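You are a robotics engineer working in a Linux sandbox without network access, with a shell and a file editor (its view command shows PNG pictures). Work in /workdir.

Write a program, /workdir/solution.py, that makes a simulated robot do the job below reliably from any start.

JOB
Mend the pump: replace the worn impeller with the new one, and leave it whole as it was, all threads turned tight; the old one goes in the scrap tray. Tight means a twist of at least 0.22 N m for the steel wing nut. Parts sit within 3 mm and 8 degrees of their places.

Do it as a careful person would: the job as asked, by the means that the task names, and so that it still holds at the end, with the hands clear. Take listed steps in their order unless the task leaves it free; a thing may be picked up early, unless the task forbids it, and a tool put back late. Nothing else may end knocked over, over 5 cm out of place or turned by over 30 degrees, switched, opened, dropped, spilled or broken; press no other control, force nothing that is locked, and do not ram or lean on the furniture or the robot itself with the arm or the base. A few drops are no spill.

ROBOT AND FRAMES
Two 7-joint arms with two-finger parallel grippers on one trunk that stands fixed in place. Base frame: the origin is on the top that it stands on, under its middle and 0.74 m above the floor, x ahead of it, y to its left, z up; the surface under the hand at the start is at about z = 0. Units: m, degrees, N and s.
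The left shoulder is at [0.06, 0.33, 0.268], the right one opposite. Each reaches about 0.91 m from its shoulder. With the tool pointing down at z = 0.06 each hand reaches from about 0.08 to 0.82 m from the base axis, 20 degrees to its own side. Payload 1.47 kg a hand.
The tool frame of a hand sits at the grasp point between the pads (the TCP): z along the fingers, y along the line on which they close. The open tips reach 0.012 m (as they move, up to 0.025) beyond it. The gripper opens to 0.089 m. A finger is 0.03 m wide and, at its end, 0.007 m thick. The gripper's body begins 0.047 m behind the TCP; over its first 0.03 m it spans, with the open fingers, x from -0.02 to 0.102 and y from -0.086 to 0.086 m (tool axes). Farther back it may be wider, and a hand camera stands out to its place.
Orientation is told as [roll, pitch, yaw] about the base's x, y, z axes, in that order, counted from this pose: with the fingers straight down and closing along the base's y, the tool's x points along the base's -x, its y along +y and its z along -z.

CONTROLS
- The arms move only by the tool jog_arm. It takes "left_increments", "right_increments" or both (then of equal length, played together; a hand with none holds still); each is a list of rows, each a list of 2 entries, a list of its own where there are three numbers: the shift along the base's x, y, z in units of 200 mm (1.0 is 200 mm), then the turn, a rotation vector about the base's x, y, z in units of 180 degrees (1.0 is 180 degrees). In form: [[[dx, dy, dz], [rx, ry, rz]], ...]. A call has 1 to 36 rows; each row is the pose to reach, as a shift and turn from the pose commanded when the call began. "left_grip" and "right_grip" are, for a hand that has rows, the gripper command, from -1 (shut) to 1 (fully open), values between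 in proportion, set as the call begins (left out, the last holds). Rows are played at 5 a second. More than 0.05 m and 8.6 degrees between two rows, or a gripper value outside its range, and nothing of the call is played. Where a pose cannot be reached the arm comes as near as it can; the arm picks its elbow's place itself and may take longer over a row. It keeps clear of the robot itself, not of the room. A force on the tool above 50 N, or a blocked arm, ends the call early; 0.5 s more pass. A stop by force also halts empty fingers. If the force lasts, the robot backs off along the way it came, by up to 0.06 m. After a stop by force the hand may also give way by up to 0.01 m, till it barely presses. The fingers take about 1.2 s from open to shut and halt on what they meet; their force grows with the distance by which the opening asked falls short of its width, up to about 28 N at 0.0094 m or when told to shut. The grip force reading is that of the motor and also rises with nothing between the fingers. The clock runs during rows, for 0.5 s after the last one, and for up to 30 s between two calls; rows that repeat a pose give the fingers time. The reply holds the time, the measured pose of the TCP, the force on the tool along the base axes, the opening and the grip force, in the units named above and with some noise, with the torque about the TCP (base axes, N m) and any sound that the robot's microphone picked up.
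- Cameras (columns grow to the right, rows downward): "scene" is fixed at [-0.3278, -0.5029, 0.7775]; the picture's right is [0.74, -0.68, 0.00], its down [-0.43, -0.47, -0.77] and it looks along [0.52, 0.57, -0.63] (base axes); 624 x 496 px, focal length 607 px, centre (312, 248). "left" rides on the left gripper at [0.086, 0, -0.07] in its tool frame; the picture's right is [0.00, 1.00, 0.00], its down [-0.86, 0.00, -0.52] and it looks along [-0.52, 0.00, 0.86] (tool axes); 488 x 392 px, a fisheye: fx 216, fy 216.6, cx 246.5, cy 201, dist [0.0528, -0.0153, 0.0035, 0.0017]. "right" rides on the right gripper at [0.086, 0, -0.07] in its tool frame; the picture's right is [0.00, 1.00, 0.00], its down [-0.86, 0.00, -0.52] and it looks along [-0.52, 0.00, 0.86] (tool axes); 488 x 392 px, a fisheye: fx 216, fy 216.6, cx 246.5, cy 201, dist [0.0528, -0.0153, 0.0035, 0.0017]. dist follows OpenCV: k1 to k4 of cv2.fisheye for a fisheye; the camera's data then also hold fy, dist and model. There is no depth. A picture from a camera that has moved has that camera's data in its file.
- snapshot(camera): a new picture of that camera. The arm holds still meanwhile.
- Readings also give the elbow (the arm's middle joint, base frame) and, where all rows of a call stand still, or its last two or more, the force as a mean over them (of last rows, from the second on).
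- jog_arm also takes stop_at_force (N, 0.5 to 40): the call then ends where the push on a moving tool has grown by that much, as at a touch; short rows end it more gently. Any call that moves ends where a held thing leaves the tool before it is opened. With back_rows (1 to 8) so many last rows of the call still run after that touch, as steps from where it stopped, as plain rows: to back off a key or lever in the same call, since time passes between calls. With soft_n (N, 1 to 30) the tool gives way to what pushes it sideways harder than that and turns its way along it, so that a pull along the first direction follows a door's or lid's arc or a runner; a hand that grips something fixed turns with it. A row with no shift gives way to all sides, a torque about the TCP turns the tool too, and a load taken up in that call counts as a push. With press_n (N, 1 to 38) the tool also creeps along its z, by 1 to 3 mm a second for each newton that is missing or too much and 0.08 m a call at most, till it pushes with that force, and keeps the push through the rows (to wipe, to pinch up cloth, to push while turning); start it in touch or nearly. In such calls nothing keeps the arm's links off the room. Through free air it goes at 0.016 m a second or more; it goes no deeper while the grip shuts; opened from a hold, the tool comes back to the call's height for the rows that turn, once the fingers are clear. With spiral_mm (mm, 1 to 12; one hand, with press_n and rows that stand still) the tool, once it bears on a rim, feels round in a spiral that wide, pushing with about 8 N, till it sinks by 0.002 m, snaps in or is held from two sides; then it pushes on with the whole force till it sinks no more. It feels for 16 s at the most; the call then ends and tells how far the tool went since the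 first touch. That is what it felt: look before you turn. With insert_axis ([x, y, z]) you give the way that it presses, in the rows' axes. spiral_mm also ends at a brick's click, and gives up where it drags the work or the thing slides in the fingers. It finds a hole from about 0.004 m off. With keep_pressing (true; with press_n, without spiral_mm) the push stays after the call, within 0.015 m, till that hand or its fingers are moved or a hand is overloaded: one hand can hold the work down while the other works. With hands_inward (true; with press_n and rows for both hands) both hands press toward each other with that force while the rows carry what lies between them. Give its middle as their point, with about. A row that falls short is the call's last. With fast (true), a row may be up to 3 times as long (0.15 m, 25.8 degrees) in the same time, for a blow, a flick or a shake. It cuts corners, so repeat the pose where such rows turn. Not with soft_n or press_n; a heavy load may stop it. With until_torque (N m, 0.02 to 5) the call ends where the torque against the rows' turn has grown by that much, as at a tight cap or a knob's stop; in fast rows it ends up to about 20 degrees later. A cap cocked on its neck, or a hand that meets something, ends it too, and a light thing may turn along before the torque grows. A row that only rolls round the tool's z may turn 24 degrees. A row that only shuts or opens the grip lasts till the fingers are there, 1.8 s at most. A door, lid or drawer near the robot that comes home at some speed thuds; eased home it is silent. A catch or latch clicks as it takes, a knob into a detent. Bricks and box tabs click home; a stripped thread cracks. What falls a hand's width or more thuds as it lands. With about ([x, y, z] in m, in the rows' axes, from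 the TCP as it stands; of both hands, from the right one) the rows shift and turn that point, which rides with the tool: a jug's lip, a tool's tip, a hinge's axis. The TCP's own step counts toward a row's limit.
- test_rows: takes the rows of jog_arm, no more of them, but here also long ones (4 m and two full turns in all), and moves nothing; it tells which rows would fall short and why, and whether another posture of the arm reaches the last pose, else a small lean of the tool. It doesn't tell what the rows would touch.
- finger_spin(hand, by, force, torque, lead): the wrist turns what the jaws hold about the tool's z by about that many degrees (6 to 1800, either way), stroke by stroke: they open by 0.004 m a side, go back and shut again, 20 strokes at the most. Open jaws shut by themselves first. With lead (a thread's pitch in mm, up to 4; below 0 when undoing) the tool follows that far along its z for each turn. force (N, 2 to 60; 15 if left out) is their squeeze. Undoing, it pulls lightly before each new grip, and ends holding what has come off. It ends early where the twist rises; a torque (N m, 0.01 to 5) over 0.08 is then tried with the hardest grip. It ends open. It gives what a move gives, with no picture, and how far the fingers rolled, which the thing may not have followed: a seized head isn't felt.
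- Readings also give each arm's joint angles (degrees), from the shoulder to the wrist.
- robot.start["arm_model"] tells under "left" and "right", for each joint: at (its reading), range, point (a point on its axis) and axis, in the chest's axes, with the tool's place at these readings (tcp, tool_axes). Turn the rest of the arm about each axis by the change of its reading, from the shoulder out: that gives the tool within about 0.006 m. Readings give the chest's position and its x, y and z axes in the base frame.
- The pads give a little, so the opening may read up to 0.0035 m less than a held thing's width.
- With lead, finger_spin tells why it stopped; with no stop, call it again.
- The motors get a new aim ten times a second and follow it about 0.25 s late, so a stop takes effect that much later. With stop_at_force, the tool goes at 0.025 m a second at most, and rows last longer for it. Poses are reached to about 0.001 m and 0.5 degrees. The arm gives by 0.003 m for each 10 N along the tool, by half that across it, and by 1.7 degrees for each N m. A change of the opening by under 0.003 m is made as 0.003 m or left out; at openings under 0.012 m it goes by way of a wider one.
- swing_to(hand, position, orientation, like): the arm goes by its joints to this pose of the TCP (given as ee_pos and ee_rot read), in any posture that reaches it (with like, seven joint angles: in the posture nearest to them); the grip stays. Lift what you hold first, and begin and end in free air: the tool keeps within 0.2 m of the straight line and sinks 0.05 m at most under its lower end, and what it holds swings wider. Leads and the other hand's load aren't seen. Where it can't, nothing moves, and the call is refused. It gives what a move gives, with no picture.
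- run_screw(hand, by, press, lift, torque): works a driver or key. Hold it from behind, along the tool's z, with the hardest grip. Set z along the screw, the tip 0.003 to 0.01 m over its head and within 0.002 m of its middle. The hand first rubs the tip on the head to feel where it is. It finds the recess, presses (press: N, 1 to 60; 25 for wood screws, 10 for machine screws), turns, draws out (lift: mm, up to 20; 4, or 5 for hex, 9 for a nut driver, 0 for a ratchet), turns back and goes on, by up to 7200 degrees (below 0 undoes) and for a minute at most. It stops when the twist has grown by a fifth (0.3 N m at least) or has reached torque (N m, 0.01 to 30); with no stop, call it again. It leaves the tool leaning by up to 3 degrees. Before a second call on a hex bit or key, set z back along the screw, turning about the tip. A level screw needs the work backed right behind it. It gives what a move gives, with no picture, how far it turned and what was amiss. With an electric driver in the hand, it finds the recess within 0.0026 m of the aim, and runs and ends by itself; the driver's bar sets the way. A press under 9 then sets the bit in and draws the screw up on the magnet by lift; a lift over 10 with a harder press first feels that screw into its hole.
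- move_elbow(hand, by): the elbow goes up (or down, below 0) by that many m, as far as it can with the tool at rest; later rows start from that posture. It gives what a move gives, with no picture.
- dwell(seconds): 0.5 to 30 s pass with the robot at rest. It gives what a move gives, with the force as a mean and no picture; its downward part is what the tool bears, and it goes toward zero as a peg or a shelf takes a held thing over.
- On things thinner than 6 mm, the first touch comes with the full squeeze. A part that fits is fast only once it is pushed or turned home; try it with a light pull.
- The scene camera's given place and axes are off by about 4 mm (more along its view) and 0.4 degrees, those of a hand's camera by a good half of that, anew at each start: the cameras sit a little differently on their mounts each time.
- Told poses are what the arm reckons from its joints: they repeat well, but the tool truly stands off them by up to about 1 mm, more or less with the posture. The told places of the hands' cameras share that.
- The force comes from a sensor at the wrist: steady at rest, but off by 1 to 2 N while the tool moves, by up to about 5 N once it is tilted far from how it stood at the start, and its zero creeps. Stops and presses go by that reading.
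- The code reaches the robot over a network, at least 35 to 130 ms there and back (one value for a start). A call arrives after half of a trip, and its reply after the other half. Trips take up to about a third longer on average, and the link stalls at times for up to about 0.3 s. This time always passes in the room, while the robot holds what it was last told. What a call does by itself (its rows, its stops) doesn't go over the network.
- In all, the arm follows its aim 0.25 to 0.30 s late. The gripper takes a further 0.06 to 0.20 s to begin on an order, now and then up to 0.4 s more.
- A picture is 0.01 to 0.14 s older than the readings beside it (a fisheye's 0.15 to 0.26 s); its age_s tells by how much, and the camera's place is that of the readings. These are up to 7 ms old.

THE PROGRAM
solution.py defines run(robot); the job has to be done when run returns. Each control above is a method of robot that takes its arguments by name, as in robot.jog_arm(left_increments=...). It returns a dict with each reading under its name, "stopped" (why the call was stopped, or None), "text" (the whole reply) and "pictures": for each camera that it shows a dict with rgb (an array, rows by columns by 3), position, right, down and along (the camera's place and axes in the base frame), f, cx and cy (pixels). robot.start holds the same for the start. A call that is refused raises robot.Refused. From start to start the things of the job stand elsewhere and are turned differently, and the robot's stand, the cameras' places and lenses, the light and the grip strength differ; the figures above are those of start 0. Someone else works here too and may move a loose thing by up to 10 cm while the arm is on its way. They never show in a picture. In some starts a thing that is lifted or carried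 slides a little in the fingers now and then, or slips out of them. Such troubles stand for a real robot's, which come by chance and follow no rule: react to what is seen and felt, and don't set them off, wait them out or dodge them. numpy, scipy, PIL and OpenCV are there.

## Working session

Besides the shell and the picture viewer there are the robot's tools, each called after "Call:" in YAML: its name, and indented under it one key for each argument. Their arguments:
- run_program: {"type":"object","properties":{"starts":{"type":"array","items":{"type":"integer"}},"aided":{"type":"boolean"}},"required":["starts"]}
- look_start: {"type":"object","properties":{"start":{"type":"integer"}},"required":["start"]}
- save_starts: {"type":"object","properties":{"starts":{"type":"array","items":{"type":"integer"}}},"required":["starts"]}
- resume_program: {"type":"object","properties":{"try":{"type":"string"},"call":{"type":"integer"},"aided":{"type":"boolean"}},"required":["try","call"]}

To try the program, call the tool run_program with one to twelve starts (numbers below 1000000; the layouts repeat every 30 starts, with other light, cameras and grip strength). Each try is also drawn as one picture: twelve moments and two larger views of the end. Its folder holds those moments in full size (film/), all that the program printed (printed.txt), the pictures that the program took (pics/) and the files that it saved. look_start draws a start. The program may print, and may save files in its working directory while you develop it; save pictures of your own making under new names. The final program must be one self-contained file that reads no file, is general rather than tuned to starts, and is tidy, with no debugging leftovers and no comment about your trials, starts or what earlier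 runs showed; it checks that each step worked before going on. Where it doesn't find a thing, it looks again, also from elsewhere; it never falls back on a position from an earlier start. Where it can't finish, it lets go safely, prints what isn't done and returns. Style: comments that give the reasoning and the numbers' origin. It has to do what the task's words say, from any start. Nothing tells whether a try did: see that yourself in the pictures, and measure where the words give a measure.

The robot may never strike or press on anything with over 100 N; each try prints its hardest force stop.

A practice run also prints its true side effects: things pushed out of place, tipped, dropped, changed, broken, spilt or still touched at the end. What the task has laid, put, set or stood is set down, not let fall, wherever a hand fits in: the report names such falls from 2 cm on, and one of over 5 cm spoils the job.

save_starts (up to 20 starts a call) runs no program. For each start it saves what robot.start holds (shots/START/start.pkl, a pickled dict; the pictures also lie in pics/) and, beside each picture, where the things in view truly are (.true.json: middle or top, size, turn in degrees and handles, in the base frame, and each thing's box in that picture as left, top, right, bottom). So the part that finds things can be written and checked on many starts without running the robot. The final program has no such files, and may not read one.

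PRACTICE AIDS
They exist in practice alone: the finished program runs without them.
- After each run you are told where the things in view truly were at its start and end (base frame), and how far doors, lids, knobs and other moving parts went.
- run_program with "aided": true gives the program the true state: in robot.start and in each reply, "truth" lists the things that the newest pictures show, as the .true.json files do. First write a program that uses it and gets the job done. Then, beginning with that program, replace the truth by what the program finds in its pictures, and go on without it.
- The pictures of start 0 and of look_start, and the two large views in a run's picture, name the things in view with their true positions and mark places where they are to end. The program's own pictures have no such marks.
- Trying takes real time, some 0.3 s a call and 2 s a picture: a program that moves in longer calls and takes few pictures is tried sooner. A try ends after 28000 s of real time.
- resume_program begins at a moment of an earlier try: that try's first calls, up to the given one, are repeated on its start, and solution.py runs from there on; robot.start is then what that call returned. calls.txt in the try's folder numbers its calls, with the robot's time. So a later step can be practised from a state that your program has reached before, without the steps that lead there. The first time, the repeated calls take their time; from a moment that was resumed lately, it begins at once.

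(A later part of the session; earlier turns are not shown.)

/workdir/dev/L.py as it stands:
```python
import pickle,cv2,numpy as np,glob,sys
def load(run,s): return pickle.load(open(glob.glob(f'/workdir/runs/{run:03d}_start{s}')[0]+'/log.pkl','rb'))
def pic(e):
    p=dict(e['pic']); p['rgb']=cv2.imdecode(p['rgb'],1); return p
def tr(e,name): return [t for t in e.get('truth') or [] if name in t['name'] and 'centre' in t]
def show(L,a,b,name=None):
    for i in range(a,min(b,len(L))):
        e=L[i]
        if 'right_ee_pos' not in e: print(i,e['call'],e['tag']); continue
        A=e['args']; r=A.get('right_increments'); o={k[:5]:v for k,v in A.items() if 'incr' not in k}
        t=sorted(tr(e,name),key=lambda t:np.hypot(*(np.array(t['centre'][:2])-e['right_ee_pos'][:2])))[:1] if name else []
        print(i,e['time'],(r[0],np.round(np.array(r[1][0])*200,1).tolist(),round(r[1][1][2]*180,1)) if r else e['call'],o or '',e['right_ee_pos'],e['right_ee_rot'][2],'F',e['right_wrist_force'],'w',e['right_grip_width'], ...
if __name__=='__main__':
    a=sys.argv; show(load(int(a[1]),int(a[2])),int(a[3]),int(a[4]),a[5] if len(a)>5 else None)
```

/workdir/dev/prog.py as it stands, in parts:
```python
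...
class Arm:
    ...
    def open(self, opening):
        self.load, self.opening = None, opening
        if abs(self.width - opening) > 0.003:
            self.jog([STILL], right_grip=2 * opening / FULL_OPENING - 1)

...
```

Call:
run_program:
  starts: [62,63,64,70,71,73,76,77]
  aided: true

```text
start 62: the program ran to its end; ended at 574 s after 374 calls; force stops 0; side effects: none; picture: runs/049_start62/film.png
truly, at the start (base frame, m): pump gasket middle [0.175, 0.05, 0.101], turned -90.0 degrees; new impeller middle [0.032, -0.159, 0.013], turned 25.0 degrees; pump housing middle [0.184, 0.042, 0.129], turned -90.0 degrees; pump strainer middle [0.175, 0.05, 0.164], turned -90.0 degrees; steel wing nut middle [0.237, 0.05, 0.177], turned -90.0 degrees; steel wing nut middle [0.144, 0.104, 0.177], turned -90.0 degrees; steel wing nut middle [0.144, -0.004, 0.177], turned -90.0 degrees; scrap tray top [0.287, -0.186, 0.004], turned 99.0 degrees; pump leaflet middle [0.464, 0.207, 0.133], turned -101.0 degrees; pump motor middle [0.175, 0.05, 0.088], turned -90.0 degrees; scrap tray middle [0.287, -0.186, 0.014], turned -81.0 degrees
truly, at the end (base frame, m): pump gasket middle [0.175, 0.05, 0.102], turned -90.0 degrees; new impeller middle [0.032, -0.159, 0.013], turned 25.0 degrees; pump housing middle [0.184, 0.042, 0.129], turned -90.0 degrees; pump strainer middle [0.175, 0.051, 0.164], turned -90.0 degrees; steel wing nut middle [0.3, -0.329, 0.01], turned -145.0 degrees; steel wing nut middle [0.339, -0.058, 0.01], turned -65.0 degrees; steel wing nut middle [0.155, -0.008, 0.177], turned 5.0 degrees; scrap tray top [0.287, -0.186, 0.004], turned 99.0 degrees; slide box middle [0.28, -0.46, 0.01], turned -94.0 degrees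; scrap tray middle [0.287, -0.186, 0.014], turned -81.0 degrees; pump leaflet middle [0.464, 0.207, 0.133], turned -101.0 degrees
truly, parts that move: green mailer left inner wall turns from 90 (shut) to 0 (open) degrees: -0 at the start, -0 to -0 on the way, -0 at the end; green mailer left lid wing turns from 90 (shut) to 0 (open) degrees: 0 at the start, 0 to 0 on the way, 0 at the end; green mailer left wall top turns from 90 (shut) to 0 (open) degrees: -0 at the start, -0 to -0 on the way, -0 at the end; green mailer left back ear turns from 90 (shut) to 0 (open) degrees: 0 at the start, 0 to 0 on the way, 0 at the end; green mailer left outer wall turns from 90 (shut) to 0 (open) degrees: -0 at the start, -0 to -0 on the way, -0 at the end; green mailer lid turns from 90 (shut) to 0 (open) degrees: -0 at the start, -0 to -0 on the way, -0 at the end

start 63: the program ran to its end; ended at 1009 s after 661 calls; force stops 0; side effects: none; picture: runs/049_start63/film.png
truly, at the start (base frame, m): pump gasket middle [0.175, 0.05, 0.101], turned -90.0 degrees; new impeller middle [0.097, -0.216, 0.013], turned -166.0 degrees; pump housing middle [0.184, 0.042, 0.129], turned -90.0 degrees; pump strainer middle [0.175, 0.05, 0.164], turned -90.0 degrees; steel wing nut middle [0.237, 0.05, 0.177], turned -90.0 degrees; steel wing nut middle [0.144, 0.104, 0.177], turned -90.0 degrees; steel wing nut middle [0.144, -0.004, 0.177], turned -90.0 degrees; scrap tray top [0.245, -0.168, 0.004], turned 84.0 degrees; pump leaflet middle [0.479, 0.067, 0.133], turned -104.0 degrees; pump motor middle [0.175, 0.05, 0.088], turned -90.0 degrees
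truly, at the end (base frame, m): pump gasket middle [0.176, 0.05, 0.102], turned -90.0 degrees; new impeller middle [0.097, -0.216, 0.013], turned -166.0 degrees; pump housing middle [0.185, 0.042, 0.129], turned -90.0 degrees; wear ring middle [0.176, 0.049, 0.155], turned -92.0 degrees; pump strainer middle [0.552, -0.235, 0.025], turned 171.0 degrees; impeller cap middle [0.175, 0.05, 0.145], turned -90.0 degrees; steel wing nut middle [0.3, -0.33, 0.01], turned -152.0 degrees; steel wing nut middle [0.499, -0.341, 0.01], turned -163.0 degrees; steel wing nut middle [0.479, -0.421, 0.01], turned 61.0 degrees; scrap tray top [0.247, -0.174, 0.004], turned 82.0 degrees; slide box middle [0.28, -0.46, 0.01], turned -94.0 degrees; scrap tray middle [0.247, -0.174, 0.014], turned -98.0 degrees
truly, parts that move: green mailer left inner wall turns from 90 (shut) to 0 (open) degrees: -0 at the start, -0 to -0 on the way, -0 at the end; green mailer left lid wing turns from 90 (shut) to 0 (open) degrees: 0 at the start, 0 to 0 on the way, 0 at the end; green mailer left outer wall turns from 90 (shut) to 0 (open) degrees: -0 at the start, -0 to -0 on the way, -0 at the end; green mailer tuck flap turns from 90 (shut) to 0 (open) degrees: -0 at the start, -0 to -0 on the way, -0 at the end; green mailer left front ear turns from 90 (shut) to 0 (open) degrees: -0 at the start, -0 to -0 on the way, -0 at the end; green mailer left wall top turns from 90 (shut) to 0 (open) degrees: -0 at the start, -0 to -0 on the way, -0 at the end; green mailer lid turns from 90 (shut) to 0 (open) degrees: -0 at the start, -0 to -0 on the way, -0 at the end; green mailer left back ear turns from 90 (shut) to 0 (open) degrees: 0 at the start, 0 to 0 on the way, 0 at the end

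start 64: the program ran to its end; ended at 1178 s after 830 calls; force stops 0; side effects: none; picture: runs/049_start64/film.png
truly, at the start (base frame, m): pump gasket middle [0.175, 0.05, 0.101], turned -90.0 degrees; new impeller middle [0.086, -0.149, 0.013], turned 93.0 degrees; pump housing middle [0.184, 0.042, 0.129], turned -90.0 degrees; pump strainer middle [0.175, 0.05, 0.164], turned -90.0 degrees; steel wing nut middle [0.237, 0.05, 0.177], turned -90.0 degrees; steel wing nut middle [0.144, 0.104, 0.177], turned -90.0 degrees; steel wing nut middle [0.144, -0.004, 0.177], turned -90.0 degrees; scrap tray top [0.324, -0.181, 0.004], turned 82.0 degrees; pump leaflet middle [0.516, 0.079, 0.133], turned -91.0 degrees; scrap tray middle [0.324, -0.181, 0.014], turned -98.0 degrees
truly, at the end (base frame, m): pump gasket middle [0.209, 0.05, 0.113], turned -98.0 degrees; new impeller middle [0.084, -0.152, 0.013], turned 92.0 degrees; pump housing middle [0.203, 0.04, 0.162], turned -93.0 degrees; wear ring middle [0.332, -0.036, 0.007], turned 26.0 degrees; pump strainer middle [0.479, -0.239, 0.025], turned -89.0 degrees; steel wing nut middle [0.207, -0.143, 0.01], turned -107.0 degrees; steel wing nut middle [0.301, -0.32, 0.01], turned -159.0 degrees; steel wing nut middle [0.104, -0.14, 0.015], turned -84.0 degrees; worn impeller middle [0.175, 0.05, 0.125], turned -90.0 degrees; scrap tray top [0.324, -0.181, 0.004], turned 82.0 degrees; scrap tray middle [0.324, -0.181, 0.014], turned -98.0 degrees; slide box middle [0.28, -0.46, 0.01], turned -94.0 degrees
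truly, parts that move: green mailer left inner wall turns from 90 (shut) to 0 (open) degrees: -0 at the start, -0 to -0 on the way, -0 at the end; green mailer left wall top turns from 90 (shut) to 0 (open) degrees: -0 at the start, -0 to -0 on the way, -0 at the end; green mailer left lid wing turns from 90 (shut) to 0 (open) degrees: 0 at the start, 0 to 0 on the way, 0 at the end; green mailer left back ear turns from 90 (shut) to 0 (open) degrees: 0 at the start, 0 to 0 on the way, 0 at the end; green mailer left outer wall turns from 90 (shut) to 0 (open) degrees: -0 at the start, -0 to -0 on the way, -0 at the end; green mailer lid turns from 90 (shut) to 0 (open) degrees: -0 at the start, -0 to -0 on the way, -0 at the end; green mailer tuck flap turns from 90 (shut) to 0 (open) degrees: -0 at the start, -0 to -0 on the way, -0 at the end; green mailer left front ear turns from 90 (shut) to 0 (open) degrees: -0 at the start, -0 to -0 on the way, -0 at the end

start 70: the program ran to its end; ended at 1024 s after 646 calls; force stops 0; side effects: none; picture: runs/049_start70/film.png
truly, at the start (base frame, m): pump gasket middle [0.175, 0.05, 0.101], turned -90.0 degrees; new impeller middle [0.076, -0.209, 0.013], turned -55.0 degrees; pump housing middle [0.184, 0.042, 0.129], turned -90.0 degrees; pump strainer middle [0.175, 0.05, 0.164], turned -90.0 degrees; steel wing nut middle [0.237, 0.05, 0.177], turned -90.0 degrees; steel wing nut middle [0.144, 0.104, 0.177], turned -90.0 degrees; steel wing nut middle [0.144, -0.004, 0.177], turned -90.0 degrees; scrap tray top [0.235, -0.14, 0.004], turned -25.0 degrees; pump leaflet middle [0.43, 0.201, 0.133], turned -82.0 degrees; scrap tray middle [0.235, -0.14, 0.014], turned 155.0 degrees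; pump motor middle [0.175, 0.05, 0.088], turned -90.0 degrees
truly, at the end (base frame, m): pump gasket middle [0.173, 0.05, 0.102], turned -93.0 degrees; new impeller middle [0.076, -0.209, 0.013], turned -55.0 degrees; pump housing middle [0.181, 0.042, 0.129], turned -93.0 degrees; wear ring middle [0.173, 0.05, 0.155], turned -93.0 degrees; pump strainer middle [0.13, 0.117, 0.133], turned 27.0 degrees; impeller cap middle [0.173, 0.05, 0.145], turned -93.0 degrees; steel wing nut middle [0.44, -0.279, 0.01], turned -139.0 degrees; steel wing nut middle [0.371, -0.359, 0.01], turned -148.0 degrees; steel wing nut middle [0.31, -0.049, 0.01], turned -18.0 degrees; scrap tray top [0.227, -0.14, 0.004], turned -23.0 degrees; slide box middle [0.28, -0.46, 0.01], turned -94.0 degrees; scrap tray middle [0.227, -0.14, 0.014], turned 157.0 degrees; pump leaflet middle [0.43, 0.201, 0.133], turned -82.0 degrees
truly, parts that move: green mailer left lid wing turns from 90 (shut) to 0 (open) degrees: 0 at the start, 0 to 0 on the way, 0 at the end; green mailer left inner wall turns from 90 (shut) to 0 (open) degrees: -0 at the start, -0 to -0 on the way, -0 at the end; green mailer left back ear turns from 90 (shut) to 0 (open) degrees: 0 at the start, 0 to 0 on the way, 0 at the end; green mailer left wall top turns from 90 (shut) to 0 (open) degrees: -0 at the start, -0 to -0 on the way, -0 at the end; green mailer tuck flap turns from 90 (shut) to 0 (open) degrees: -0 at the start, -0 to -0 on the way, -0 at the end; green mailer left outer wall turns from 90 (shut) to 0 (open) degrees: -0 at the start, -0 to -0 on the way, -0 at the end; green mailer lid turns from 90 (shut) to 0 (open) degrees: -0 at the start, -0 to -0 on the way, -0 at the end

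start 71: the program ran to its end; ended at 1025 s after 719 calls; force stops 0; side effects: none; picture: runs/049_start71/film.png
truly, at the start (base frame, m): pump gasket middle [0.175, 0.05, 0.101], turned -90.0 degrees; new impeller middle [0.102, -0.185, 0.013], turned -35.0 degrees; pump housing middle [0.184, 0.042, 0.129], turned -90.0 degrees; pump strainer middle [0.175, 0.05, 0.164], turned -90.0 degrees; steel wing nut middle [0.237, 0.05, 0.177], turned -90.0 degrees; steel wing nut middle [0.144, 0.104, 0.177], turned -90.0 degrees; steel wing nut middle [0.144, -0.004, 0.177], turned -90.0 degrees; scrap tray top [0.274, -0.18, 0.004], turned 56.0 degrees; pump leaflet middle [0.514, -0.003, 0.133], turned -95.0 degrees; scrap tray middle [0.274, -0.18, 0.014], turned -124.0 degrees
truly, at the end (base frame, m): pump gasket middle [0.175, 0.051, 0.102], turned -90.0 degrees; new impeller middle [0.101, -0.185, 0.013], turned -34.0 degrees; pump housing middle [0.184, 0.042, 0.129], turned -90.0 degrees; pump strainer middle [0.177, 0.043, 0.172], turned -82.0 degrees; steel wing nut middle [0.211, 0.272, 0.01], turned -124.0 degrees; steel wing nut middle [0.5, -0.36, 0.01], turned -164.0 degrees; steel wing nut middle [0.125, -0.153, 0.01], turned -3.0 degrees; scrap tray top [0.274, -0.18, 0.004], turned 56.0 degrees; slide box middle [0.28, -0.46, 0.01], turned -94.0 degrees; scrap tray middle [0.274, -0.18, 0.014], turned -124.0 degrees; pump leaflet middle [0.514, -0.003, 0.133], turned -95.0 degrees
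truly, parts that move: green mailer left lid wing turns from 90 (shut) to 0 (open) degrees: 0 at the start, 0 to 0 on the way, 0 at the end; green mailer tuck flap turns from 90 (shut) to 0 (open) degrees: -0 at the start, -0 to -0 on the way, -0 at the end; green mailer left back ear turns from 90 (shut) to 0 (open) degrees: 0 at the start, 0 to 0 on the way, 0 at the end; green mailer lid turns from 90 (shut) to 0 (open) degrees: -0 at the start, -0 to -0 on the way, -0 at the end; green mailer left inner wall turns from 90 (shut) to 0 (open) degrees: -0 at the start, -0 to -0 on the way, -0 at the end; green mailer left wall top turns from 90 (shut) to 0 (open) degrees: -0 at the start, -0 to -0 on the way, -0 at the end; green mailer left outer wall turns from 90 (shut) to 0 (open) degrees: -0 at the start, -0 to -0 on the way, -0 at the end

start 73: the program ran to its end; ended at 1646 s after 1132 calls; force stops 0; side effects: none; picture: runs/049_start73/film.png
truly, at the start (base frame, m): pump gasket middle [0.175, 0.05, 0.101], turned -90.0 degrees; new impeller middle [0.01, -0.22, 0.013], turned 24.0 degrees; pump housing middle [0.184, 0.042, 0.129], turned -90.0 degrees; pump strainer middle [0.175, 0.05, 0.164], turned -90.0 degrees; steel wing nut middle [0.237, 0.05, 0.177], turned -90.0 degrees; steel wing nut middle [0.144, 0.104, 0.177], turned -90.0 degrees; steel wing nut middle [0.144, -0.004, 0.177], turned -90.0 degrees; scrap tray top [0.179, -0.189, 0.004], turned 89.0 degrees; pump leaflet middle [0.401, 0.137, 0.133], turned -82.0 degrees; pump motor middle [0.175, 0.05, 0.088], turned -90.0 degrees
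truly, at the end (base frame, m): pump gasket middle [0.167, 0.04, 0.151], turned -88.0 degrees; new impeller middle [0.01, -0.22, 0.013], turned 24.0 degrees; pump housing middle [0.17, 0.051, 0.178], turned -88.0 degrees; wear ring middle [0.432, -0.41, 0.007], turned 152.0 degrees; pump strainer middle [0.321, -0.31, 0.025], turned -106.0 degrees; impeller cap middle [0.175, 0.05, 0.145], turned -90.0 degrees; steel wing nut middle [0.52, -0.43, 0.01], turned -121.0 degrees; steel wing nut middle [0.53, -0.35, 0.01], turned -114.0 degrees; steel wing nut middle [0.321, -0.169, 0.007], turned 45.0 degrees; worn impeller middle [0.175, 0.05, 0.125], turned -109.0 degrees; scrap tray top [0.179, -0.189, 0.004], turned 89.0 degrees; slide box middle [0.28, -0.46, 0.01], turned -94.0 degrees; scrap tray middle [0.179, -0.189, 0.014], turned -91.0 degrees
truly, parts that move: green mailer left lid wing turns from 90 (shut) to 0 (open) degrees: 0 at the start, 0 to 0 on the way, 0 at the end; green mailer tuck flap turns from 90 (shut) to 0 (open) degrees: -0 at the start, -0 to -0 on the way, -0 at the end; green mailer lid turns from 90 (shut) to 0 (open) degrees: -0 at the start, -0 to -0 on the way, -0 at the end; green mailer left back ear turns from 90 (shut) to 0 (open) degrees: 0 at the start, 0 to 0 on the way, 0 at the end; green mailer left inner wall turns from 90 (shut) to 0 (open) degrees: -0 at the start, -0 to -0 on the way, -0 at the end; green mailer left wall top turns from 90 (shut) to 0 (open) degrees: -0 at the start, -0 to -0 on the way, -0 at the end; green mailer left outer wall turns from 90 (shut) to 0 (open) degrees: -0 at the start, -0 to -0 on the way, -0 at the end; green mailer left front ear turns from 90 (shut) to 0 (open) degrees: -0 at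 the start, -0 to -0 on the way, -0 at the end

start 76: the program ran to its end; ended at 1115 s after 698 calls; force stops 0; side effects: none; picture: runs/049_start76/film.png
truly, at the start (base frame, m): pump gasket middle [0.175, 0.05, 0.101], turned -90.0 degrees; new impeller middle [0.126, -0.125, 0.013], turned -13.0 degrees; pump housing middle [0.184, 0.042, 0.129], turned -90.0 degrees; pump strainer middle [0.175, 0.05, 0.164], turned -90.0 degrees; steel wing nut middle [0.237, 0.05, 0.177], turned -90.0 degrees; steel wing nut middle [0.144, 0.104, 0.177], turned -90.0 degrees; steel wing nut middle [0.144, -0.004, 0.177], turned -90.0 degrees; scrap tray top [0.266, -0.215, 0.004], turned 107.0 degrees; pump leaflet middle [0.473, 0.064, 0.133], turned -91.0 degrees; scrap tray middle [0.266, -0.215, 0.014], turned -73.0 degrees; pump motor middle [0.175, 0.05, 0.088], turned -90.0 degrees; slide box middle [0.28, -0.46, 0.01], turned -94.0 degrees
truly, at the end (base frame, m): pump gasket middle [0.176, 0.051, 0.102], turned -90.0 degrees; new impeller middle [0.126, -0.125, 0.013], turned -13.0 degrees; pump housing middle [0.195, 0.054, 0.158], turned -78.0 degrees; wear ring middle [0.425, -0.249, 0.007], turned -90.0 degrees; pump strainer middle [0.252, -0.062, 0.025], turned 165.0 degrees; steel wing nut middle [0.32, -0.34, 0.01], turned -148.0 degrees; steel wing nut middle [0.289, -0.074, 0.01], turned -156.0 degrees; steel wing nut middle [0.499, -0.391, 0.01], turned 32.0 degrees; worn impeller middle [0.175, 0.051, 0.125], turned -90.0 degrees; scrap tray top [0.266, -0.217, 0.004], turned 107.0 degrees; slide box middle [0.28, -0.46, 0.01], turned -94.0 degrees; scrap tray middle [0.266, -0.217, 0.014], turned -73.0 degrees
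truly, parts that move: green mailer left lid wing turns from 90 (shut) to 0 (open) degrees: 0 at the start, 0 to 0 on the way, 0 at the end; green mailer left inner wall turns from 90 (shut) to 0 (open) degrees: -0 at the start, -0 to -0 on the way, -0 at the end; green mailer left back ear turns from 90 (shut) to 0 (open) degrees: 0 at the start, 0 to 0 on the way, 0 at the end; green mailer left wall top turns from 90 (shut) to 0 (open) degrees: -0 at the start, -0 to -0 on the way, -0 at the end; green mailer left outer wall turns from 90 (shut) to 0 (open) degrees: -0 at the start, -0 to -0 on the way, -0 at the end; green mailer tuck flap turns from 90 (shut) to 0 (open) degrees: -0 at the start, -0 to -0 on the way, -0 at the end; green mailer lid turns from 90 (shut) to 0 (open) degrees: -0 at the start, -0 to -0 on the way, -0 at the end

start 77: the program ran to its end; ended at 1005 s after 702 calls; force stops 0; side effects: none; picture: runs/049_start77/film.png
truly, at the start (base frame, m): pump gasket middle [0.175, 0.05, 0.101], turned -90.0 degrees; new impeller middle [0.136, -0.203, 0.013], turned 20.0 degrees; pump housing middle [0.184, 0.042, 0.129], turned -90.0 degrees; pump strainer middle [0.175, 0.05, 0.164], turned -90.0 degrees; steel wing nut middle [0.237, 0.05, 0.177], turned -90.0 degrees; steel wing nut middle [0.144, 0.104, 0.177], turned -90.0 degrees; steel wing nut middle [0.144, -0.004, 0.177], turned -90.0 degrees; scrap tray top [0.298, -0.19, 0.004], turned 114.0 degrees; pump leaflet middle [0.446, 0.214, 0.133], turned -89.0 degrees; scrap tray middle [0.298, -0.19, 0.014], turned -66.0 degrees; pump motor middle [0.175, 0.05, 0.088], turned -90.0 degrees
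truly, at the end (base frame, m): pump gasket middle [0.175, 0.051, 0.102], turned -90.0 degrees; new impeller middle [0.136, -0.203, 0.013], turned 20.0 degrees; pump housing middle [0.184, 0.042, 0.129], turned -90.0 degrees; wear ring middle [0.189, 0.02, 0.156], turned -88.0 degrees; pump strainer middle [0.234, 0.26, 0.025], turned 27.0 degrees; steel wing nut middle [0.311, -0.049, 0.01], turned -92.0 degrees; steel wing nut middle [0.451, -0.289, 0.01], turned -159.0 degrees; steel wing nut middle [0.454, -0.366, 0.01], turned -119.0 degrees; scrap tray top [0.298, -0.19, 0.004], turned 114.0 degrees; slide box middle [0.28, -0.46, 0.01], turned -94.0 degrees; scrap tray middle [0.298, -0.19, 0.014], turned -66.0 degrees; pump leaflet middle [0.449, 0.215, 0.133], turned -90.0 degrees
truly, parts that move: green mailer left lid wing turns from 90 (shut) to 0 (open) degrees: 0 at the start, 0 to 0 on the way, 0 at the end; green mailer left back ear turns from 90 (shut) to 0 (open) degrees: 0 at the start, 0 to 0 on the way, 0 at the end; green mailer left inner wall turns from 90 (shut) to 0 (open) degrees: -0 at the start, -0 to -0 on the way, -0 at the end; green mailer tuck flap turns from 90 (shut) to 0 (open) degrees: -0 at the start, -0 to -0 on the way, -0 at the end; green mailer left wall top turns from 90 (shut) to 0 (open) degrees: -0 at the start, -0 to -0 on the way, -0 at the end; green mailer lid turns from 90 (shut) to 0 (open) degrees: -0 at the start, -0 to -0 on the way, -0 at the end
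```

```bash
cd /workdir; for d in runs/049_start*; do echo "== $d"; grep -v -e staged -e 'was dropped' $d/drops.txt | sed 's/np.float64//g; s/array//g; s/Trouble: the//; s/  */ /g' | cut -c1-200; done
```

```text
== runs/049_start62
268 DROP third wing nut ([-0.026, -0.062], (0.205)) -> ([-0.024, -0.064], 'r 0.069', 'z', [0.167, 0.187], 'tilt', 0)
294 fingers shut to 0.0037 m, not on the third wing nut
320 fingers shut to 0.0037 m, not on the third wing nut
344 fingers shut to 0.0032 m, not on the third wing nut
369 fingers shut to 0.0032 m, not on the third wing nut
372 FAILED ([-0.021, -0.058], 'r 0.061', 'z', [0.167, 0.187], 'tilt', 0)
372 stuck third wing nut
== runs/049_start63
266 DROP third wing nut ([-0.009, -0.081], (0.285)) -> ([-0.068, -0.167], 'r 0.181', 'z', [-0.005, 0.02], 'tilt', 90)
352 RECOVERED ([0.304, -0.472], 'r 0.562', 'z', [0.0, 0.02], 'tilt', 0)
365 DROP third wing nut ('late', [-0.022, -0.042], 0.204) -> ([0.0, -0.045], 'r 0.045', 'z', [0.162, 0.186], 'tilt', 124)
412 fingers shut to 0.014 m, not on the third wing nut
443 third wing nut stood on its head
490 third wing nut lay on its side in a tight corner
562 RECOVERED ([0.304, -0.473], 'r 0.562', 'z', [0.0, 0.02], 'tilt', 0)
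581 DROP strainer ([0.046, -0.058], (0.285)) -> ([0.106, -0.068], 'r 0.127', 'z', [0.0, 0.05], 'tilt', 0)
625 Trouble: something lies where the strainer was to go
629 Trouble: something lies where the strainer was to go
633 Trouble: something lies where the strainer was to go
639 Trouble: something lies where the strainer was to go
639 x there is no room to lay the strainer down
640 FAILED ([0.192, -0.593], 'r 0.623', 'z', [-0.023, 0.13], 'tilt', 42)
640 x there is no room to lay the housing down
640 re is no room to lay the housing down
644 Trouble: something lies where the strainer was to go
644 re is no room to lay the strainer down
648 Trouble: something lies where the strainer was to go
648 re is no room to lay the strainer down
648 stuck wear ring
== runs/049_start64
185 second wing nut slipped out of the fingers
293 DROP third wing nut ([0.034, -0.144], (0.205)) -> ([0.035, -0.144], 'r 0.148', 'z', [0.0, 0.02], 'tilt', 0)
325 RECOVERED ([0.205, -0.38], 'r 0.432', 'z', [0.0, 0.02], 'tilt', 0)
340 DROP third wing nut ('late', [-0.026, -0.055], 0.185) -> ([-0.023, -0.059], 'r 0.063', 'z', [0.159, 0.199], 'tilt', 50)
394 third wing nut is not to be found
465 third wing nut is not to be found
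494 hand did not get to [ 0.386 -0.043 0.096]
566 third wing nut is not to be found
568 FAILED ([-0.07, -0.191], 'r 0.203', 'z', [-0.001, 0.031], 'tilt', 22)
585 DROP strainer ([0.0, 0.0], (0.19)) -> ([0.001, 0.0], 'r 0.001', 'z', [0.139, 0.189], 'tilt', 0)
610 RECOVERED ([0.305, -0.291], 'r 0.421', 'z', [0.0, 0.05], 'tilt', 0)
619 x the strainer slipped out of the fingers
637 DROP wear ring ([0.017, -0.011], (0.285)) -> ([0.034, -0.019], 'r 0.039', 'z', [0.129, 0.18], 'tilt', 30)
654 fingers shut to 0.0 m, not on the wear ring
701 RECOVERED ([0.155, -0.09], 'r 0.179', 'z', [0.0, 0.014], 'tilt', 0)
717 DROP wear ring ('late', [-0.003, 0.014], 0.231) -> ([-0.001, 0.014], 'r 0.014', 'z', [0.155, 0.169], 'tilt', 0)
745 RECOVERED ([0.158, -0.093], 'r 0.184', 'z', [0.0, 0.014], 'tilt', 0)
763 DROP housing ([0.018, 0.017], (0.285)) -> ([0.028, -0.011], 'r 0.030', 'z', [0.122, 0.203], 'tilt', 12)
779 hand did not get to the housing
795 hand did not get to the housing
812 housing is not to be seen on the pump
825 hand did not get to the housing
827 FAILED ([0.007, -0.003], 'r 0.007', 'z', [0.12, 0.204], 'tilt', 12)
827 stuck housing
== runs/049_start70
255 DROP third wing nut ([-0.023, -0.055], (0.285)) -> ([0.179, -0.16], 'r 0.241', 'z', [0.0, 0.02], 'tilt', 180)
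294 third wing nut stood on its head
333 hand did not get to the third wing nut
425 RECOVERED ([0.137, -0.098], 'r 0.168', 'z', [0.0, 0.02], 'tilt', 0)
441 DROP third wing nut ('late', [-0.021, -0.036], 0.207) -> ([-0.02, -0.037], 'r 0.042', 'z', [0.167, 0.187], 'tilt', 0)
477 RECOVERED ([0.136, -0.098], 'r 0.168', 'z', [0.0, 0.02], 'tilt', 0)
493 DROP strainer ([0.015, 0.065], (0.204)) -> ([-0.041, 0.068], 'r 0.080', 'z', [0.04, 0.225], 'tilt', 72)
521 askew (([0.001, 0.001, 0.104]), ([0.08, 0.04, 1. ])) 0.58 ([-0.043, 0.068], 'r 0.080', 'z', [0.04, 0.225], 'tilt', 72) 13s
530 strainer is not to be found
558 askew (([0. , 0.001, 0.104]), ([0.07, 0.07, 0.99])) 0.62 ([-0.043, 0.068], 'r 0.080', 'z', [0.04, 0.225], 'tilt', 72) 13s
567 strainer is not to be found
596 askew (([0.001, 0.001, 0.105]), ([0.12, 0.02, 0.99])) 0.6 ([-0.043, 0.068], 'r 0.080', 'z', [0.04, 0.225], 'tilt', 72) 17s
605 strainer is not to be found
633 askew (([0.001, 0.001, 0.104]), ([0.08, 0.05, 1. ])) 0.59 ([-0.043, 0.068], 'r 0.080', 'z', [0.04, 0.225], 'tilt', 72) 18s
642 strainer is not to be found
644 FAILED ([-0.043, 0.068], 'r 0.080', 'z', [0.04, 0.225], 'tilt', 72)
644 stuck strainer
== runs/049_start71
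255 DROP third wing nut ([-0.026, -0.062], (0.285)) -> ([-0.05, -0.204], 'r 0.210', 'z', [-0.008, 0.028], 'tilt', 69)
334 third wing nut is not to be found
419 third wing nut is not to be found
487 third wing nut is not to be found
548 third wing nut is not to be found
550 FAILED ([-0.05, -0.204], 'r 0.210', 'z', [-0.008, 0.028], 'tilt', 69)
568 DROP strainer ([0.003, -0.006], (0.286)) -> ([0.004, -0.007], 'r 0.008', 'z', [0.151, 0.201], 'tilt', 0)
602 askew (([ 0.004, -0.006, 0.179]), ([0. , 0.01, 1. ])) 1.43 ([0.004, -0.007], 'r 0.008', 'z', [0.151, 0.201], 'tilt', 0) 16s
617 strainer lay askew
647 RECOVERED ([0.195, -0.38], 'r 0.427', 'z', [0.0, 0.05], 'tilt', 0)
663 DROP strainer ('late', [-0.016, 0.006], 0.234) -> ([0.002, -0.009], 'r 0.009', 'z', [0.138, 0.207], 'tilt', 7)
676 hand did not get to the strainer
689 hand did not get to the strainer
703 hand did not get to the strainer
714 hand did not get to the strainer
716 FAILED ([0.001, 0.001], 'r 0.001', 'z', [0.137, 0.208], 'tilt', 7)
716 stuck strainer
== runs/049_start73
283 DROP third wing nut ([-0.024, -0.059], (0.285)) -> ([-0.056, -0.087], 'r 0.104', 'z', [-0.005, 0.02], 'tilt', 90)
365 third wing nut lay on its side in a tight corner
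429 hand did not get to [ 0.105 -0.346 0.31 ]
505 hand did not get to [ 0.105 -0.346 0.31 ]
559 hand did not get to [ 0.104 -0.347 0.31 ]
561 FAILED ([0.146, -0.218], 'r 0.263', 'z', [-0.005, 0.02], 'tilt', 90)
574 DROP strainer ([0.005, -0.013], (0.285)) -> ([0.006, -0.005], 'r 0.008', 'z', [0.151, 0.201], 'tilt', 0)
608 askew (([ 0.006, -0.006, 0.18 ]), ([0., 0., 1.])) 1.64 ([0.006, -0.005], 'r 0.008', 'z', [0.151, 0.201], 'tilt', 0) 13s
626 strainer lay askew
656 RECOVERED ([0.146, -0.358], 'r 0.387', 'z', [0.0, 0.05], 'tilt', 0)
672 DROP strainer ('late', [-0.004, 0.006], 0.182) -> ([-0.004, 0.007], 'r 0.008', 'z', [0.151, 0.201], 'tilt', 0)
706 askew (([-0.004, 0.006, 0.179]), ([0. , 0.01, 1. ])) 1.6 ([-0.004, 0.007], 'r 0.008', 'z', [0.151, 0.201], 'tilt', 0) 14s
721 strainer lay askew
751 RECOVERED ([0.146, -0.36], 'r 0.388', 'z', [0.0, 0.05], 'tilt', 0)
770 DROP wear ring ([0.017, -0.033], (0.284)) -> ([0.104, -0.13], 'r 0.167', 'z', [0.0, 0.014], 'tilt', 0)
812 RECOVERED ([0.256, -0.458], 'r 0.525', 'z', [0.0, 0.014], 'tilt', 0)
828 DROP wear ring ('late', [0.007, 0.003], 0.202) -> ([-0.001, 0.001], 'r 0.001', 'z', [0.148, 0.162], 'tilt', 0)
853 RECOVERED ([0.257, -0.459], 'r 0.526', 'z', [0.0, 0.014], 'tilt', 0)
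868 DROP housing ([0.015, -0.013], (0.285)) -> ([0.01, -0.018], 'r 0.021', 'z', [0.109, 0.244], 'tilt', 31)
902 askew (([-0.004, -0.013, 0.185]), ([-0.47, -0.22, 0.85])) 1.58 ([0.01, -0.018], 'r 0.021', 'z', [0.109, 0.244], 'tilt', 31) 13s
918 housing lay askew
951 RECOVERED ([0.3, -0.27], 'r 0.404', 'z', [0.003, 0.055], 'tilt', 0)
967 DROP housing ('late', [-0.007, -0.009], 0.228) -> ([-0.005, 0.002], 'r 0.005', 'z', [0.107, 0.249], 'tilt', 38)
998 askew (([-0.015, 0.014, 0.182]), ([-0.18, 0.53, 0.83])) 1.26 ([-0.005, 0.002], 'r 0.005', 'z', [0.107, 0.249], 'tilt', 38) 14s
1007 housing is not to be found
1039 askew (([-0.016, 0.014, 0.182]), ([-0.18, 0.53, 0.83])) 1.24 ([-0.005, 0.002], 'r 0.005', 'z', [0.107, 0.249], 'tilt', 38) 15s
1048 housing is not to be found
1079 askew (([-0.015, 0.014, 0.182]), ([-0.19, 0.53, 0.83])) 1.27 ([-0.005, 0.002], 'r 0.005', 'z', [0.107, 0.249], 'tilt', 38) 13s
1088 housing is not to be found
1119 askew (([-0.015, 0.013, 0.181]), ([-0.17, 0.53, 0.83])) 1.23 ([-0.005, 0.002], 'r 0.005', 'z', [0.107, 0.249], 'tilt', 38) 14s
1128 housing is not to be found
1130 FAILED ([-0.005, 0.002], 'r 0.005', 'z', [0.107, 0.249], 'tilt', 38)
1130 stuck housing
== runs/049_start76
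269 DROP third wing nut ([-0.019, -0.066], (0.285)) -> ([-0.019, -0.068], 'r 0.071', 'z', [0.167, 0.187], 'tilt', 0)
308 RECOVERED ([0.325, -0.441], 'r 0.547', 'z', [0.0, 0.02], 'tilt', 0)
322 DROP third wing nut ('late', [-0.021, -0.037], 0.208) -> ([-0.02, -0.038], 'r 0.043', 'z', [0.167, 0.187], 'tilt', 1)
361 RECOVERED ([0.323, -0.442], 'r 0.547', 'z', [0.0, 0.02], 'tilt', 0)
379 DROP strainer ([0.012, -0.014], (0.285)) -> ([0.077, -0.113], 'r 0.136', 'z', [0.0, 0.05], 'tilt', 180)
379 skipped
397 DROP wear ring ([0.004, -0.006], (0.285)) -> ([-0.001, -0.0], 'r 0.001', 'z', [0.148, 0.162], 'tilt', 0)
422 RECOVERED ([0.244, -0.3], 'r 0.387', 'z', [0.0, 0.014], 'tilt', 0)
435 DROP wear ring ('late', [-0.007, 0.008], 0.214) -> ([-0.006, 0.009], 'r 0.011', 'z', [0.155, 0.169], 'tilt', 0)
463 RECOVERED ([0.257, -0.304], 'r 0.398', 'z', [0.0, 0.014], 'tilt', 0)
479 DROP housing ([-0.0, 0.001], (0.167)) -> ([0.009, -0.009], 'r 0.013', 'z', [0.103, 0.155], 'tilt', 0)
505 RECOVERED ([0.093, 0.15], 'r 0.176', 'z', [0.0, 0.052], 'tilt', 0)
520 DROP housing ('late', [0.002, 0.013], 0.202) -> ([0.019, 0.003], 'r 0.020', 'z', [0.084, 0.232], 'tilt', 34)
554 askew (([0.015, 0.006, 0.175]), ([ 0.5 , -0.24, 0.83])) 1.7 ([0.019, 0.003], 'r 0.020', 'z', [0.084, 0.232], 'tilt', 34) 17s
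564 housing is not to be found
598 askew (([0.015, 0.006, 0.175]), ([ 0.5 , -0.24, 0.83])) 1.7 ([0.019, 0.003], 'r 0.020', 'z', [0.084, 0.232], 'tilt', 34) 20s
607 housing is not to be found
641 askew (([0.015, 0.006, 0.175]), ([ 0.5 , -0.24, 0.83])) 1.76 ([0.019, 0.003], 'r 0.019', 'z', [0.084, 0.232], 'tilt', 34) 15s
650 housing is not to be found
685 askew (([0.015, 0.006, 0.174]), ([ 0.49, -0.24, 0.84])) 1.71 ([0.019, 0.003], 'r 0.019', 'z', [0.084, 0.232], 'tilt', 34) 15s
694 housing is not to be found
696 FAILED ([0.019, 0.003], 'r 0.019', 'z', [0.084, 0.232], 'tilt', 34)
696 stuck housing
== runs/049_start77
263 DROP third wing nut ([-0.018, -0.068], (0.205)) -> ([-0.131, -0.164], 'r 0.210', 'z', [-0.005, 0.02], 'tilt', 90)
306 hand did not get to [ 0.156 -0.017 0.27 ]
353 hand did not get to the third wing nut
458 third wing nut slipped out of the fingers
484 third wing nut slipped out of the fingers
487 FAILED ([0.279, -0.416], 'r 0.501', 'z', [0.0, 0.02], 'tilt', 0)
504 DROP strainer ([0.008, 0.019], (0.285)) -> ([0.059, 0.21], 'r 0.218', 'z', [0.0, 0.05], 'tilt', 180)
504 skipped
524 DROP wear ring ([0.011, -0.021], (0.205)) -> ([0.014, -0.031], 'r 0.034', 'z', [0.129, 0.182], 'tilt', 34)
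559 askew (([ 0.015, -0.035, 0.161]), ([ 0.23, -0.52, 0.82])) 1.87 ([0.014, -0.031], 'r 0.034', 'z', [0.129, 0.182], 'tilt', 34) 8s
568 wear ring is not to be found
601 askew (([ 0.015, -0.035, 0.161]), ([ 0.23, -0.52, 0.82])) 1.85 ([0.014, -0.031], 'r 0.034', 'z', [0.129, 0.182], 'tilt', 34) 10s
610 wear ring is not to be found
643 askew (([ 0.015, -0.035, 0.161]), ([ 0.23, -0.52, 0.82])) 1.9 ([0.014, -0.031], 'r 0.034', 'z', [0.129, 0.182], 'tilt', 34) 11s
652 wear ring is not to be found
685 askew (([ 0.015, -0.035, 0.162]), ([ 0.23, -0.52, 0.82])) 1.86 ([0.014, -0.031], 'r 0.034', 'z', [0.129, 0.182], 'tilt', 34) 7s
694 wear ring is not to be found
700 FAILED ([0.014, -0.031], 'r 0.034', 'z', [0.129, 0.182], 'tilt', 34)
700 stuck wear ring
```

```bash
cd /workdir/dev; cat > sl2.py <<'E'
from L import *
import os
for d in sorted(glob.glob('/workdir/runs/*_start*')):
    run=int(os.path.basename(d)[:3])
    if run<18 or not os.path.exists(d+'/log.pkl'): continue
    L=pickle.load(open(d+'/log.pkl','rb')); g=None; prev=None
    for i,e in enumerate(L):
        if 'right_ee_pos' not in e: continue
        p=np.array(e['right_ee_pos']); a=e['args'].get('right_grip')
        if a==-1: g=(p,e['time'],e['right_grip_width'])
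        elif a is not None: g=None
        elif g and g[2]>0.01 and ('left the tool' in ' '.join(e['text']) or e['right_grip_width']<g[2]-0.005):
            r=e['args'].get('right_increments')
            print(os.path.basename(d),i,e['tag'][:26],'w',g[2],'z0 %.3f'%g[0][2],'t %.1f..%.1f'%(prev['time']-g[1],e['time']-g[1]),'dz %.3f..%.3f'%(prev['right_ee_pos'][2]-g[0][2],p[2]-g[0][2]),'dxy %.3f..%.3f'%(np.linalg.norm(np.array(prev['right_ee_pos'][:2])-g[0][:2]),np.linalg.norm(p[:2]-g[0][:2])),r and r[0],'left' if 'left the tool' in ' '.join(e['text']) else 'width'); g=None
        prev=e
E
python sl2.py
```

```text
019_start16 497 held housing w 0.0492 z0 0.068 t 0.0..1.3 dz 0.000..0.071 dxy 0.000..0.000 2 left
019_start20 312 onpump wear ring w 0.0569 z0 0.176 t 3.0..5.7 dz 0.137..0.137 dxy 0.001..0.353 9 left
019_start22 545 heldpump strainer w 0.03 z0 0.057 t 2.2..4.0 dz 0.069..0.260 dxy 0.001..0.000 6 left
019_start7 107 onpump wing nut w 0.0147 z0 0.201 t 10.9..13.9 dz -0.107..-0.157 dxy 0.161..0.161 9 left
020_start1 181 take off the second wing n w 0.014 z0 0.202 t 5.7..8.7 dz 0.111..0.111 dxy 0.001..0.348 18 left
020_start18 445 put on the housing w 0.0497 z0 0.065 t 0.0..1.9 dz 0.000..0.204 dxy 0.000..0.001 6 left
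024_start17 20 pick up the gasket w 0.0112 z0 0.025 t 2.2..3.6 dz 0.285..0.285 dxy 0.001..0.138 10 left
030_start1 110 take off the second wing n w 0.0344 z0 0.025 t 3.4..5.2 dz 0.287..0.067 dxy 0.012..0.012 6 width
032_start18 479 put on the wear ring w 0.0568 z0 0.028 t 0.0..2.1 dz 0.000..0.240 dxy 0.000..0.001 8 left
032_start18 501 put on the wear ring w 0.0564 z0 0.028 t 0.0..2.4 dz 0.000..0.276 dxy 0.000..0.000 8 left
032_start30 539 put on the first wing nut w 0.0148 z0 0.029 t 2.4..3.9 dz 0.285..0.284 dxy 0.001..0.100 11 left
032_start35 460 put on the housing w 0.0495 z0 0.065 t 0.0..1.3 dz 0.000..0.125 dxy 0.000..0.001 8 left
037_start41 181 take off the second wing n w 0.0141 z0 0.200 t 5.9..8.7 dz 0.113..0.113 dxy 0.000..0.307 18 left
037_start43 520 put on the new impeller w 0.0213 z0 0.040 t 0.0..1.2 dz 0.000..0.128 dxy 0.000..0.068 6 left
037_start52 328 take off the housing w 0.0497 z0 0.165 t 0.0..2.1 dz 0.000..0.037 dxy 0.000..0.001 17 left
041_start41 500 take off the second wing n w 0.0346 z0 0.025 t 1.1..3.3 dz 0.049..0.049 dxy 0.002..0.001 9 left
041_start41 1026 take off the second wing n w 0.0346 z0 0.025 t 0.0..2.0 dz 0.000..0.205 dxy 0.000..0.000 6 left
043_start64 284 take off the strainer w 0.03 z0 0.196 t 1.4..2.7 dz 0.020..0.124 dxy 0.001..0.001 4 left
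043_start71 509 put on the wear ring w 0.0567 z0 0.028 t 0.0..2.1 dz 0.000..0.249 dxy 0.000..0.000 8 left
048_start84 103 off housing w 0.0496 z0 0.165 t 0.0..3.8 dz 0.000..0.078 dxy 0.000..0.001 17 left
048_start84 202 off worn impeller w 0.0218 z0 0.152 t 0.0..2.1 dz 0.000..0.034 dxy 0.000..0.001 7 left
048_start84 212 test w 0.0207 z0 0.152 t 0.0..2.1 dz 0.000..0.036 dxy 0.000..0.000 9 left
049_start64 184 off second wing nut w 0.0148 z0 0.201 t 5.4..8.1 dz 0.032..0.033 dxy 0.001..0.258 18 left
049_start64 618 dropped strainer w 0.03 z0 0.057 t 0.0..1.4 dz 0.000..0.142 dxy 0.000..0.000 8 left
049_start77 457 dropped third wing nut w 0.0147 z0 0.029 t 1.8..3.4 dz 0.204..0.206 dxy 0.000..0.040 5 left
049_start77 483 dropped third wing nut w 0.0147 z0 0.029 t 1.8..2.5 dz 0.204..0.204 dxy 0.001..0.001 8 left
```

```bash
cd /workdir/dev; echo 62; python L.py 49 62 283 295 'wing nut' | cut -c1-210; grep -n -B1 -A8 'dropped' ../runs/049_start62/steps.txt | head -14 | cut -c1-140; echo 63; python L.py 49 63 603 626 strainer | cut -c1-230
```

```text
62
283 snapshot dropped third wing nut
284 454.4 (8, [-0.0, 0.0, 0.4], 60.0)  [0.1457, -0.0051, 0.2598] -44.8 F [-0.1, -0.1, 0.2] w 0.0421  ([0.152, -0.015], 0.167, -28.0, 0)
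285 455.5 dwell {'secon': 0.5} [0.1456, -0.0051, 0.2599] -44.9 F [-0.3, -0.3, 0.3] w 0.0421  ([0.152, -0.015], 0.167, -28.0, 0)
286 snapshot dropped third wing nut
287 458.4 (11, [2.2, -3.7, -6.7], -80.7)  [0.1478, -0.009, 0.2544] -125.7 F [0.1, 0.1, 0.0] w 0.0421  ([0.152, -0.015], 0.167, -28.0, 0)
288 461.2 (11, [2.1, -3.5, -7.9], -80.7)  [0.15, -0.0127, 0.2461] 153.8 F [0.4, 0.3, 0.2] w 0.0421  ([0.152, -0.015], 0.167, -28.0, 0)
289 463.6 (9, [-0.1, 0.2, -44.6], 0.0) {'stop_': 5} [0.1494, -0.0122, 0.2012] 154.0 F [0.1, 0.4, 0.4] w 0.0421  ([0.152, -0.015], 0.167, -28.0, 0)
290 464.4 (1, [0.4, -0.2, 0.2], -0.2)  [0.1494, -0.0122, 0.2013] 153.5 F [0.4, 0.3, 0.2] w 0.0421  ([0.152, -0.015], 0.167, -28.0, 0)
291 465.2 (1, [0.4, -0.2, 0.1], 0.1)  [0.1503, -0.0127, 0.2013] 153.5 F [0.2, 0.0, -0.1] w 0.0421  ([0.152, -0.015], 0.167, -28.0, 0)
292 466.0 (1, [-0.2, 0.2, 0.1], 0.1)  [0.15, -0.0126, 0.2015] 153.5 F [0.1, 0.3, 0.1] w 0.0421  ([0.152, -0.015], 0.167, -28.0, 0)
293 467.6 (1, [0.0, 0.0, 0.0], 0.0) {'right': -1} [0.1502, -0.012, 0.2033] 153.7 F [-0.3, -0.6, 3.4] w 0.0037  ([0.152, -0.013], 0.167, -26.0, 0)
294 469.1 (1, [0.0, 0.0, 0.0], 0.0) {'right': -0.05617977528089879} [0.1501, -0.0122, 0.2018] 153.7 F [0.0, 0.2, 0.0] w 0.0421  ([0.152, -0.014], 0.167, -26.0, 0)
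13-202/327s   see third wing nut [0.1448, -0.0038, 0.167, -89.389] 1.58 True
14:268/434s dropped third wing nut [0.1759, 0.0492] 0.06
15-273/440s   see third wing nut [0.1404, -0.009, 0.173, 62.8661] 0.56 False
16-276/444s   see third wing nut [0.1498, -0.0125, 0.173, -26.594] 1.01 True
17-280/448s   see strainer [0.1758, 0.0487, 0.139, 0.0] 1.58 True
18-284/452s   see third wing nut [0.1404, -0.009, 0.173, 82.2464] 0.59 False
19-287/456s   see third wing nut [0.1499, -0.0125, 0.173, -26.352] 1.15 True
20-299/474s   see third wing nut [0.1408, -0.0086, 0.173, 81.465] 0.53 False
21-302/478s   see third wing nut [0.1498, -0.0121, 0.173, -24.6716] 1.07 True
22-306/483s   see strainer [0.1759, 0.049, 0.139, 0.0] 1.68 True
63
603 test_rows dropped strainer
604 881.9 (4, [28.2, -63.0, 129.7], 0.1)  [0.2761, -0.1294, 0.3096] 114.1 F [1.3, 0.4, -0.3] w 0.0497  ([0.282, -0.017], 0.0, 19.0, 0)
605 886.2 (18, [-54.1, 122.9, 0.4], 126.2)  [0.2223, -0.0061, 0.3104] -116.3 F [0.4, 0.3, 0.1] w 0.0497  ([0.282, -0.017], 0.0, 19.0, 0)
606 887.1 (2, [-0.3, -0.4, -40.4], -0.3)  [0.2226, -0.0063, 0.27] -116.9 F [0.4, 0.6, 0.0] w 0.0497  ([0.282, -0.017], 0.0, 19.0, 0)
607 888.2 dwell {'secon': 0.5} [0.2221, -0.0063, 0.2701] -116.9 F [0.5, 0.7, -0.1] w 0.0497  ([0.282, -0.017], 0.0, 19.0, 0)
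608 snapshot dropped strainer
609 test_rows dropped strainer
610 891.9 (1, [0.0, 0.0, 39.9], -0.0)  [0.2222, -0.0067, 0.3093] -116.9 F [0.5, 0.3, -0.7] w 0.0497  ([0.282, -0.017], 0.0, 19.0, 0)
611 896.1 (18, [60.8, -8.9, 0.7], -134.7)  [0.2832, -0.0157, 0.3105] 108.3 F [0.6, 0.6, -0.1] w 0.0497  ([0.282, -0.017], 0.0, 19.0, 0)
612 901.9 (4, [-0.2, 0.1, -130.5], 0.1) {'stop_': 6} [0.283, -0.0157, 0.1805] 108.5 F [0.7, 0.5, -0.1] w 0.0497  ([0.282, -0.017], 0.0, 19.0, 0)
613 902.9 dwell {'secon': 0.5} [0.2829, -0.0158, 0.1807] 108.5 F [0.6, 0.4, -0.1] w 0.0497  ([0.282, -0.017], 0.0, 19.0, 0)
614 snapshot dropped strainer
615 906.9 (2, [-0.5, 0.0, -78.7], 0.0) {'stop_': 6} [0.2821, -0.0152, 0.1014] 108.5 F [0.6, 0.4, -0.2] w 0.0497  ([0.282, -0.017], 0.0, 19.0, 0)
616 909.2 (9, [0.3, -0.6, -44.4], 0.0) {'stop_': 5} [0.2824, -0.0162, 0.0566] 108.5 F [0.4, 0.6, 0.0] w 0.0497  ([0.282, -0.017], 0.0, 19.0, 0)
617 910.0 (1, [-0.0, 0.3, 0.3], 0.0)  [0.2824, -0.0162, 0.0567] 108.5 F [0.3, 0.6, -0.1] w 0.0497  ([0.282, -0.017], 0.0, 19.0, 0)
618 910.8 (1, [-0.0, 0.3, 0.2], 0.0)  [0.2823, -0.0162, 0.0579] 108.5 F [0.2, 0.8, -0.1] w 0.0497  ([0.282, -0.017], 0.0, 19.0, 0)
619 911.6 (1, [0.1, 0.3, -0.6], 0.0)  [0.2825, -0.0146, 0.0565] 108.5 F [0.3, 0.4, -0.2] w 0.0497  ([0.282, -0.017], 0.0, 19.0, 0)
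620 913.1 (1, [0.0, 0.0, 0.0], 0.0) {'right': -1} [0.2824, -0.0148, 0.0565] 108.5 F [0.3, 0.5, 0.4] w 0.0301  ([0.283, -0.016], 0.0, 19.0, 0)
621 915.5 (8, [0.0, 0.0, 285.5], 0.0)  [0.2822, -0.0149, 0.3422] 108.5 F [0.6, 0.4, -1.2] w 0.0297  ([0.287, -0.027], 0.23, 28.0, 45)
622 918.6 (12, [127.8, -225.1, -0.2], 85.3)  [0.4105, -0.24, 0.3421] -166.3 F [0.2, 0.9, -2.0] w 0.0297  ([0.423, -0.237], 0.23, 114.0, 45)
623 920.4 (6, [-0.5, 0.0, -220.1], 0.1)  [0.4103, -0.2407, 0.1223] -166.2 F [0.3, 0.4, -1.2] w 0.0297  ([0.422, -0.238], 0.01, 114.0, 45)
624 922.8 (9, [-0.0, -0.0, -53.3], 0.0) {'stop_': 4} [0.4095, -0.2402, 0.0862] -166.2 F [0.2, 0.4, -0.5] w 0.0297 [' the force on the tool chang'] ([0.421, -0.238], -0.025, 114.0, 44)
625 924.8 (7, [0.0, 0.0, 255.8], 0.0)  [0.41, -0.2399, 0.3418] -166.2 F [1.0, 0.4, -1.4] w 0.0297  ([0.422, -0.237], 0.231, 114.0, 44)
```

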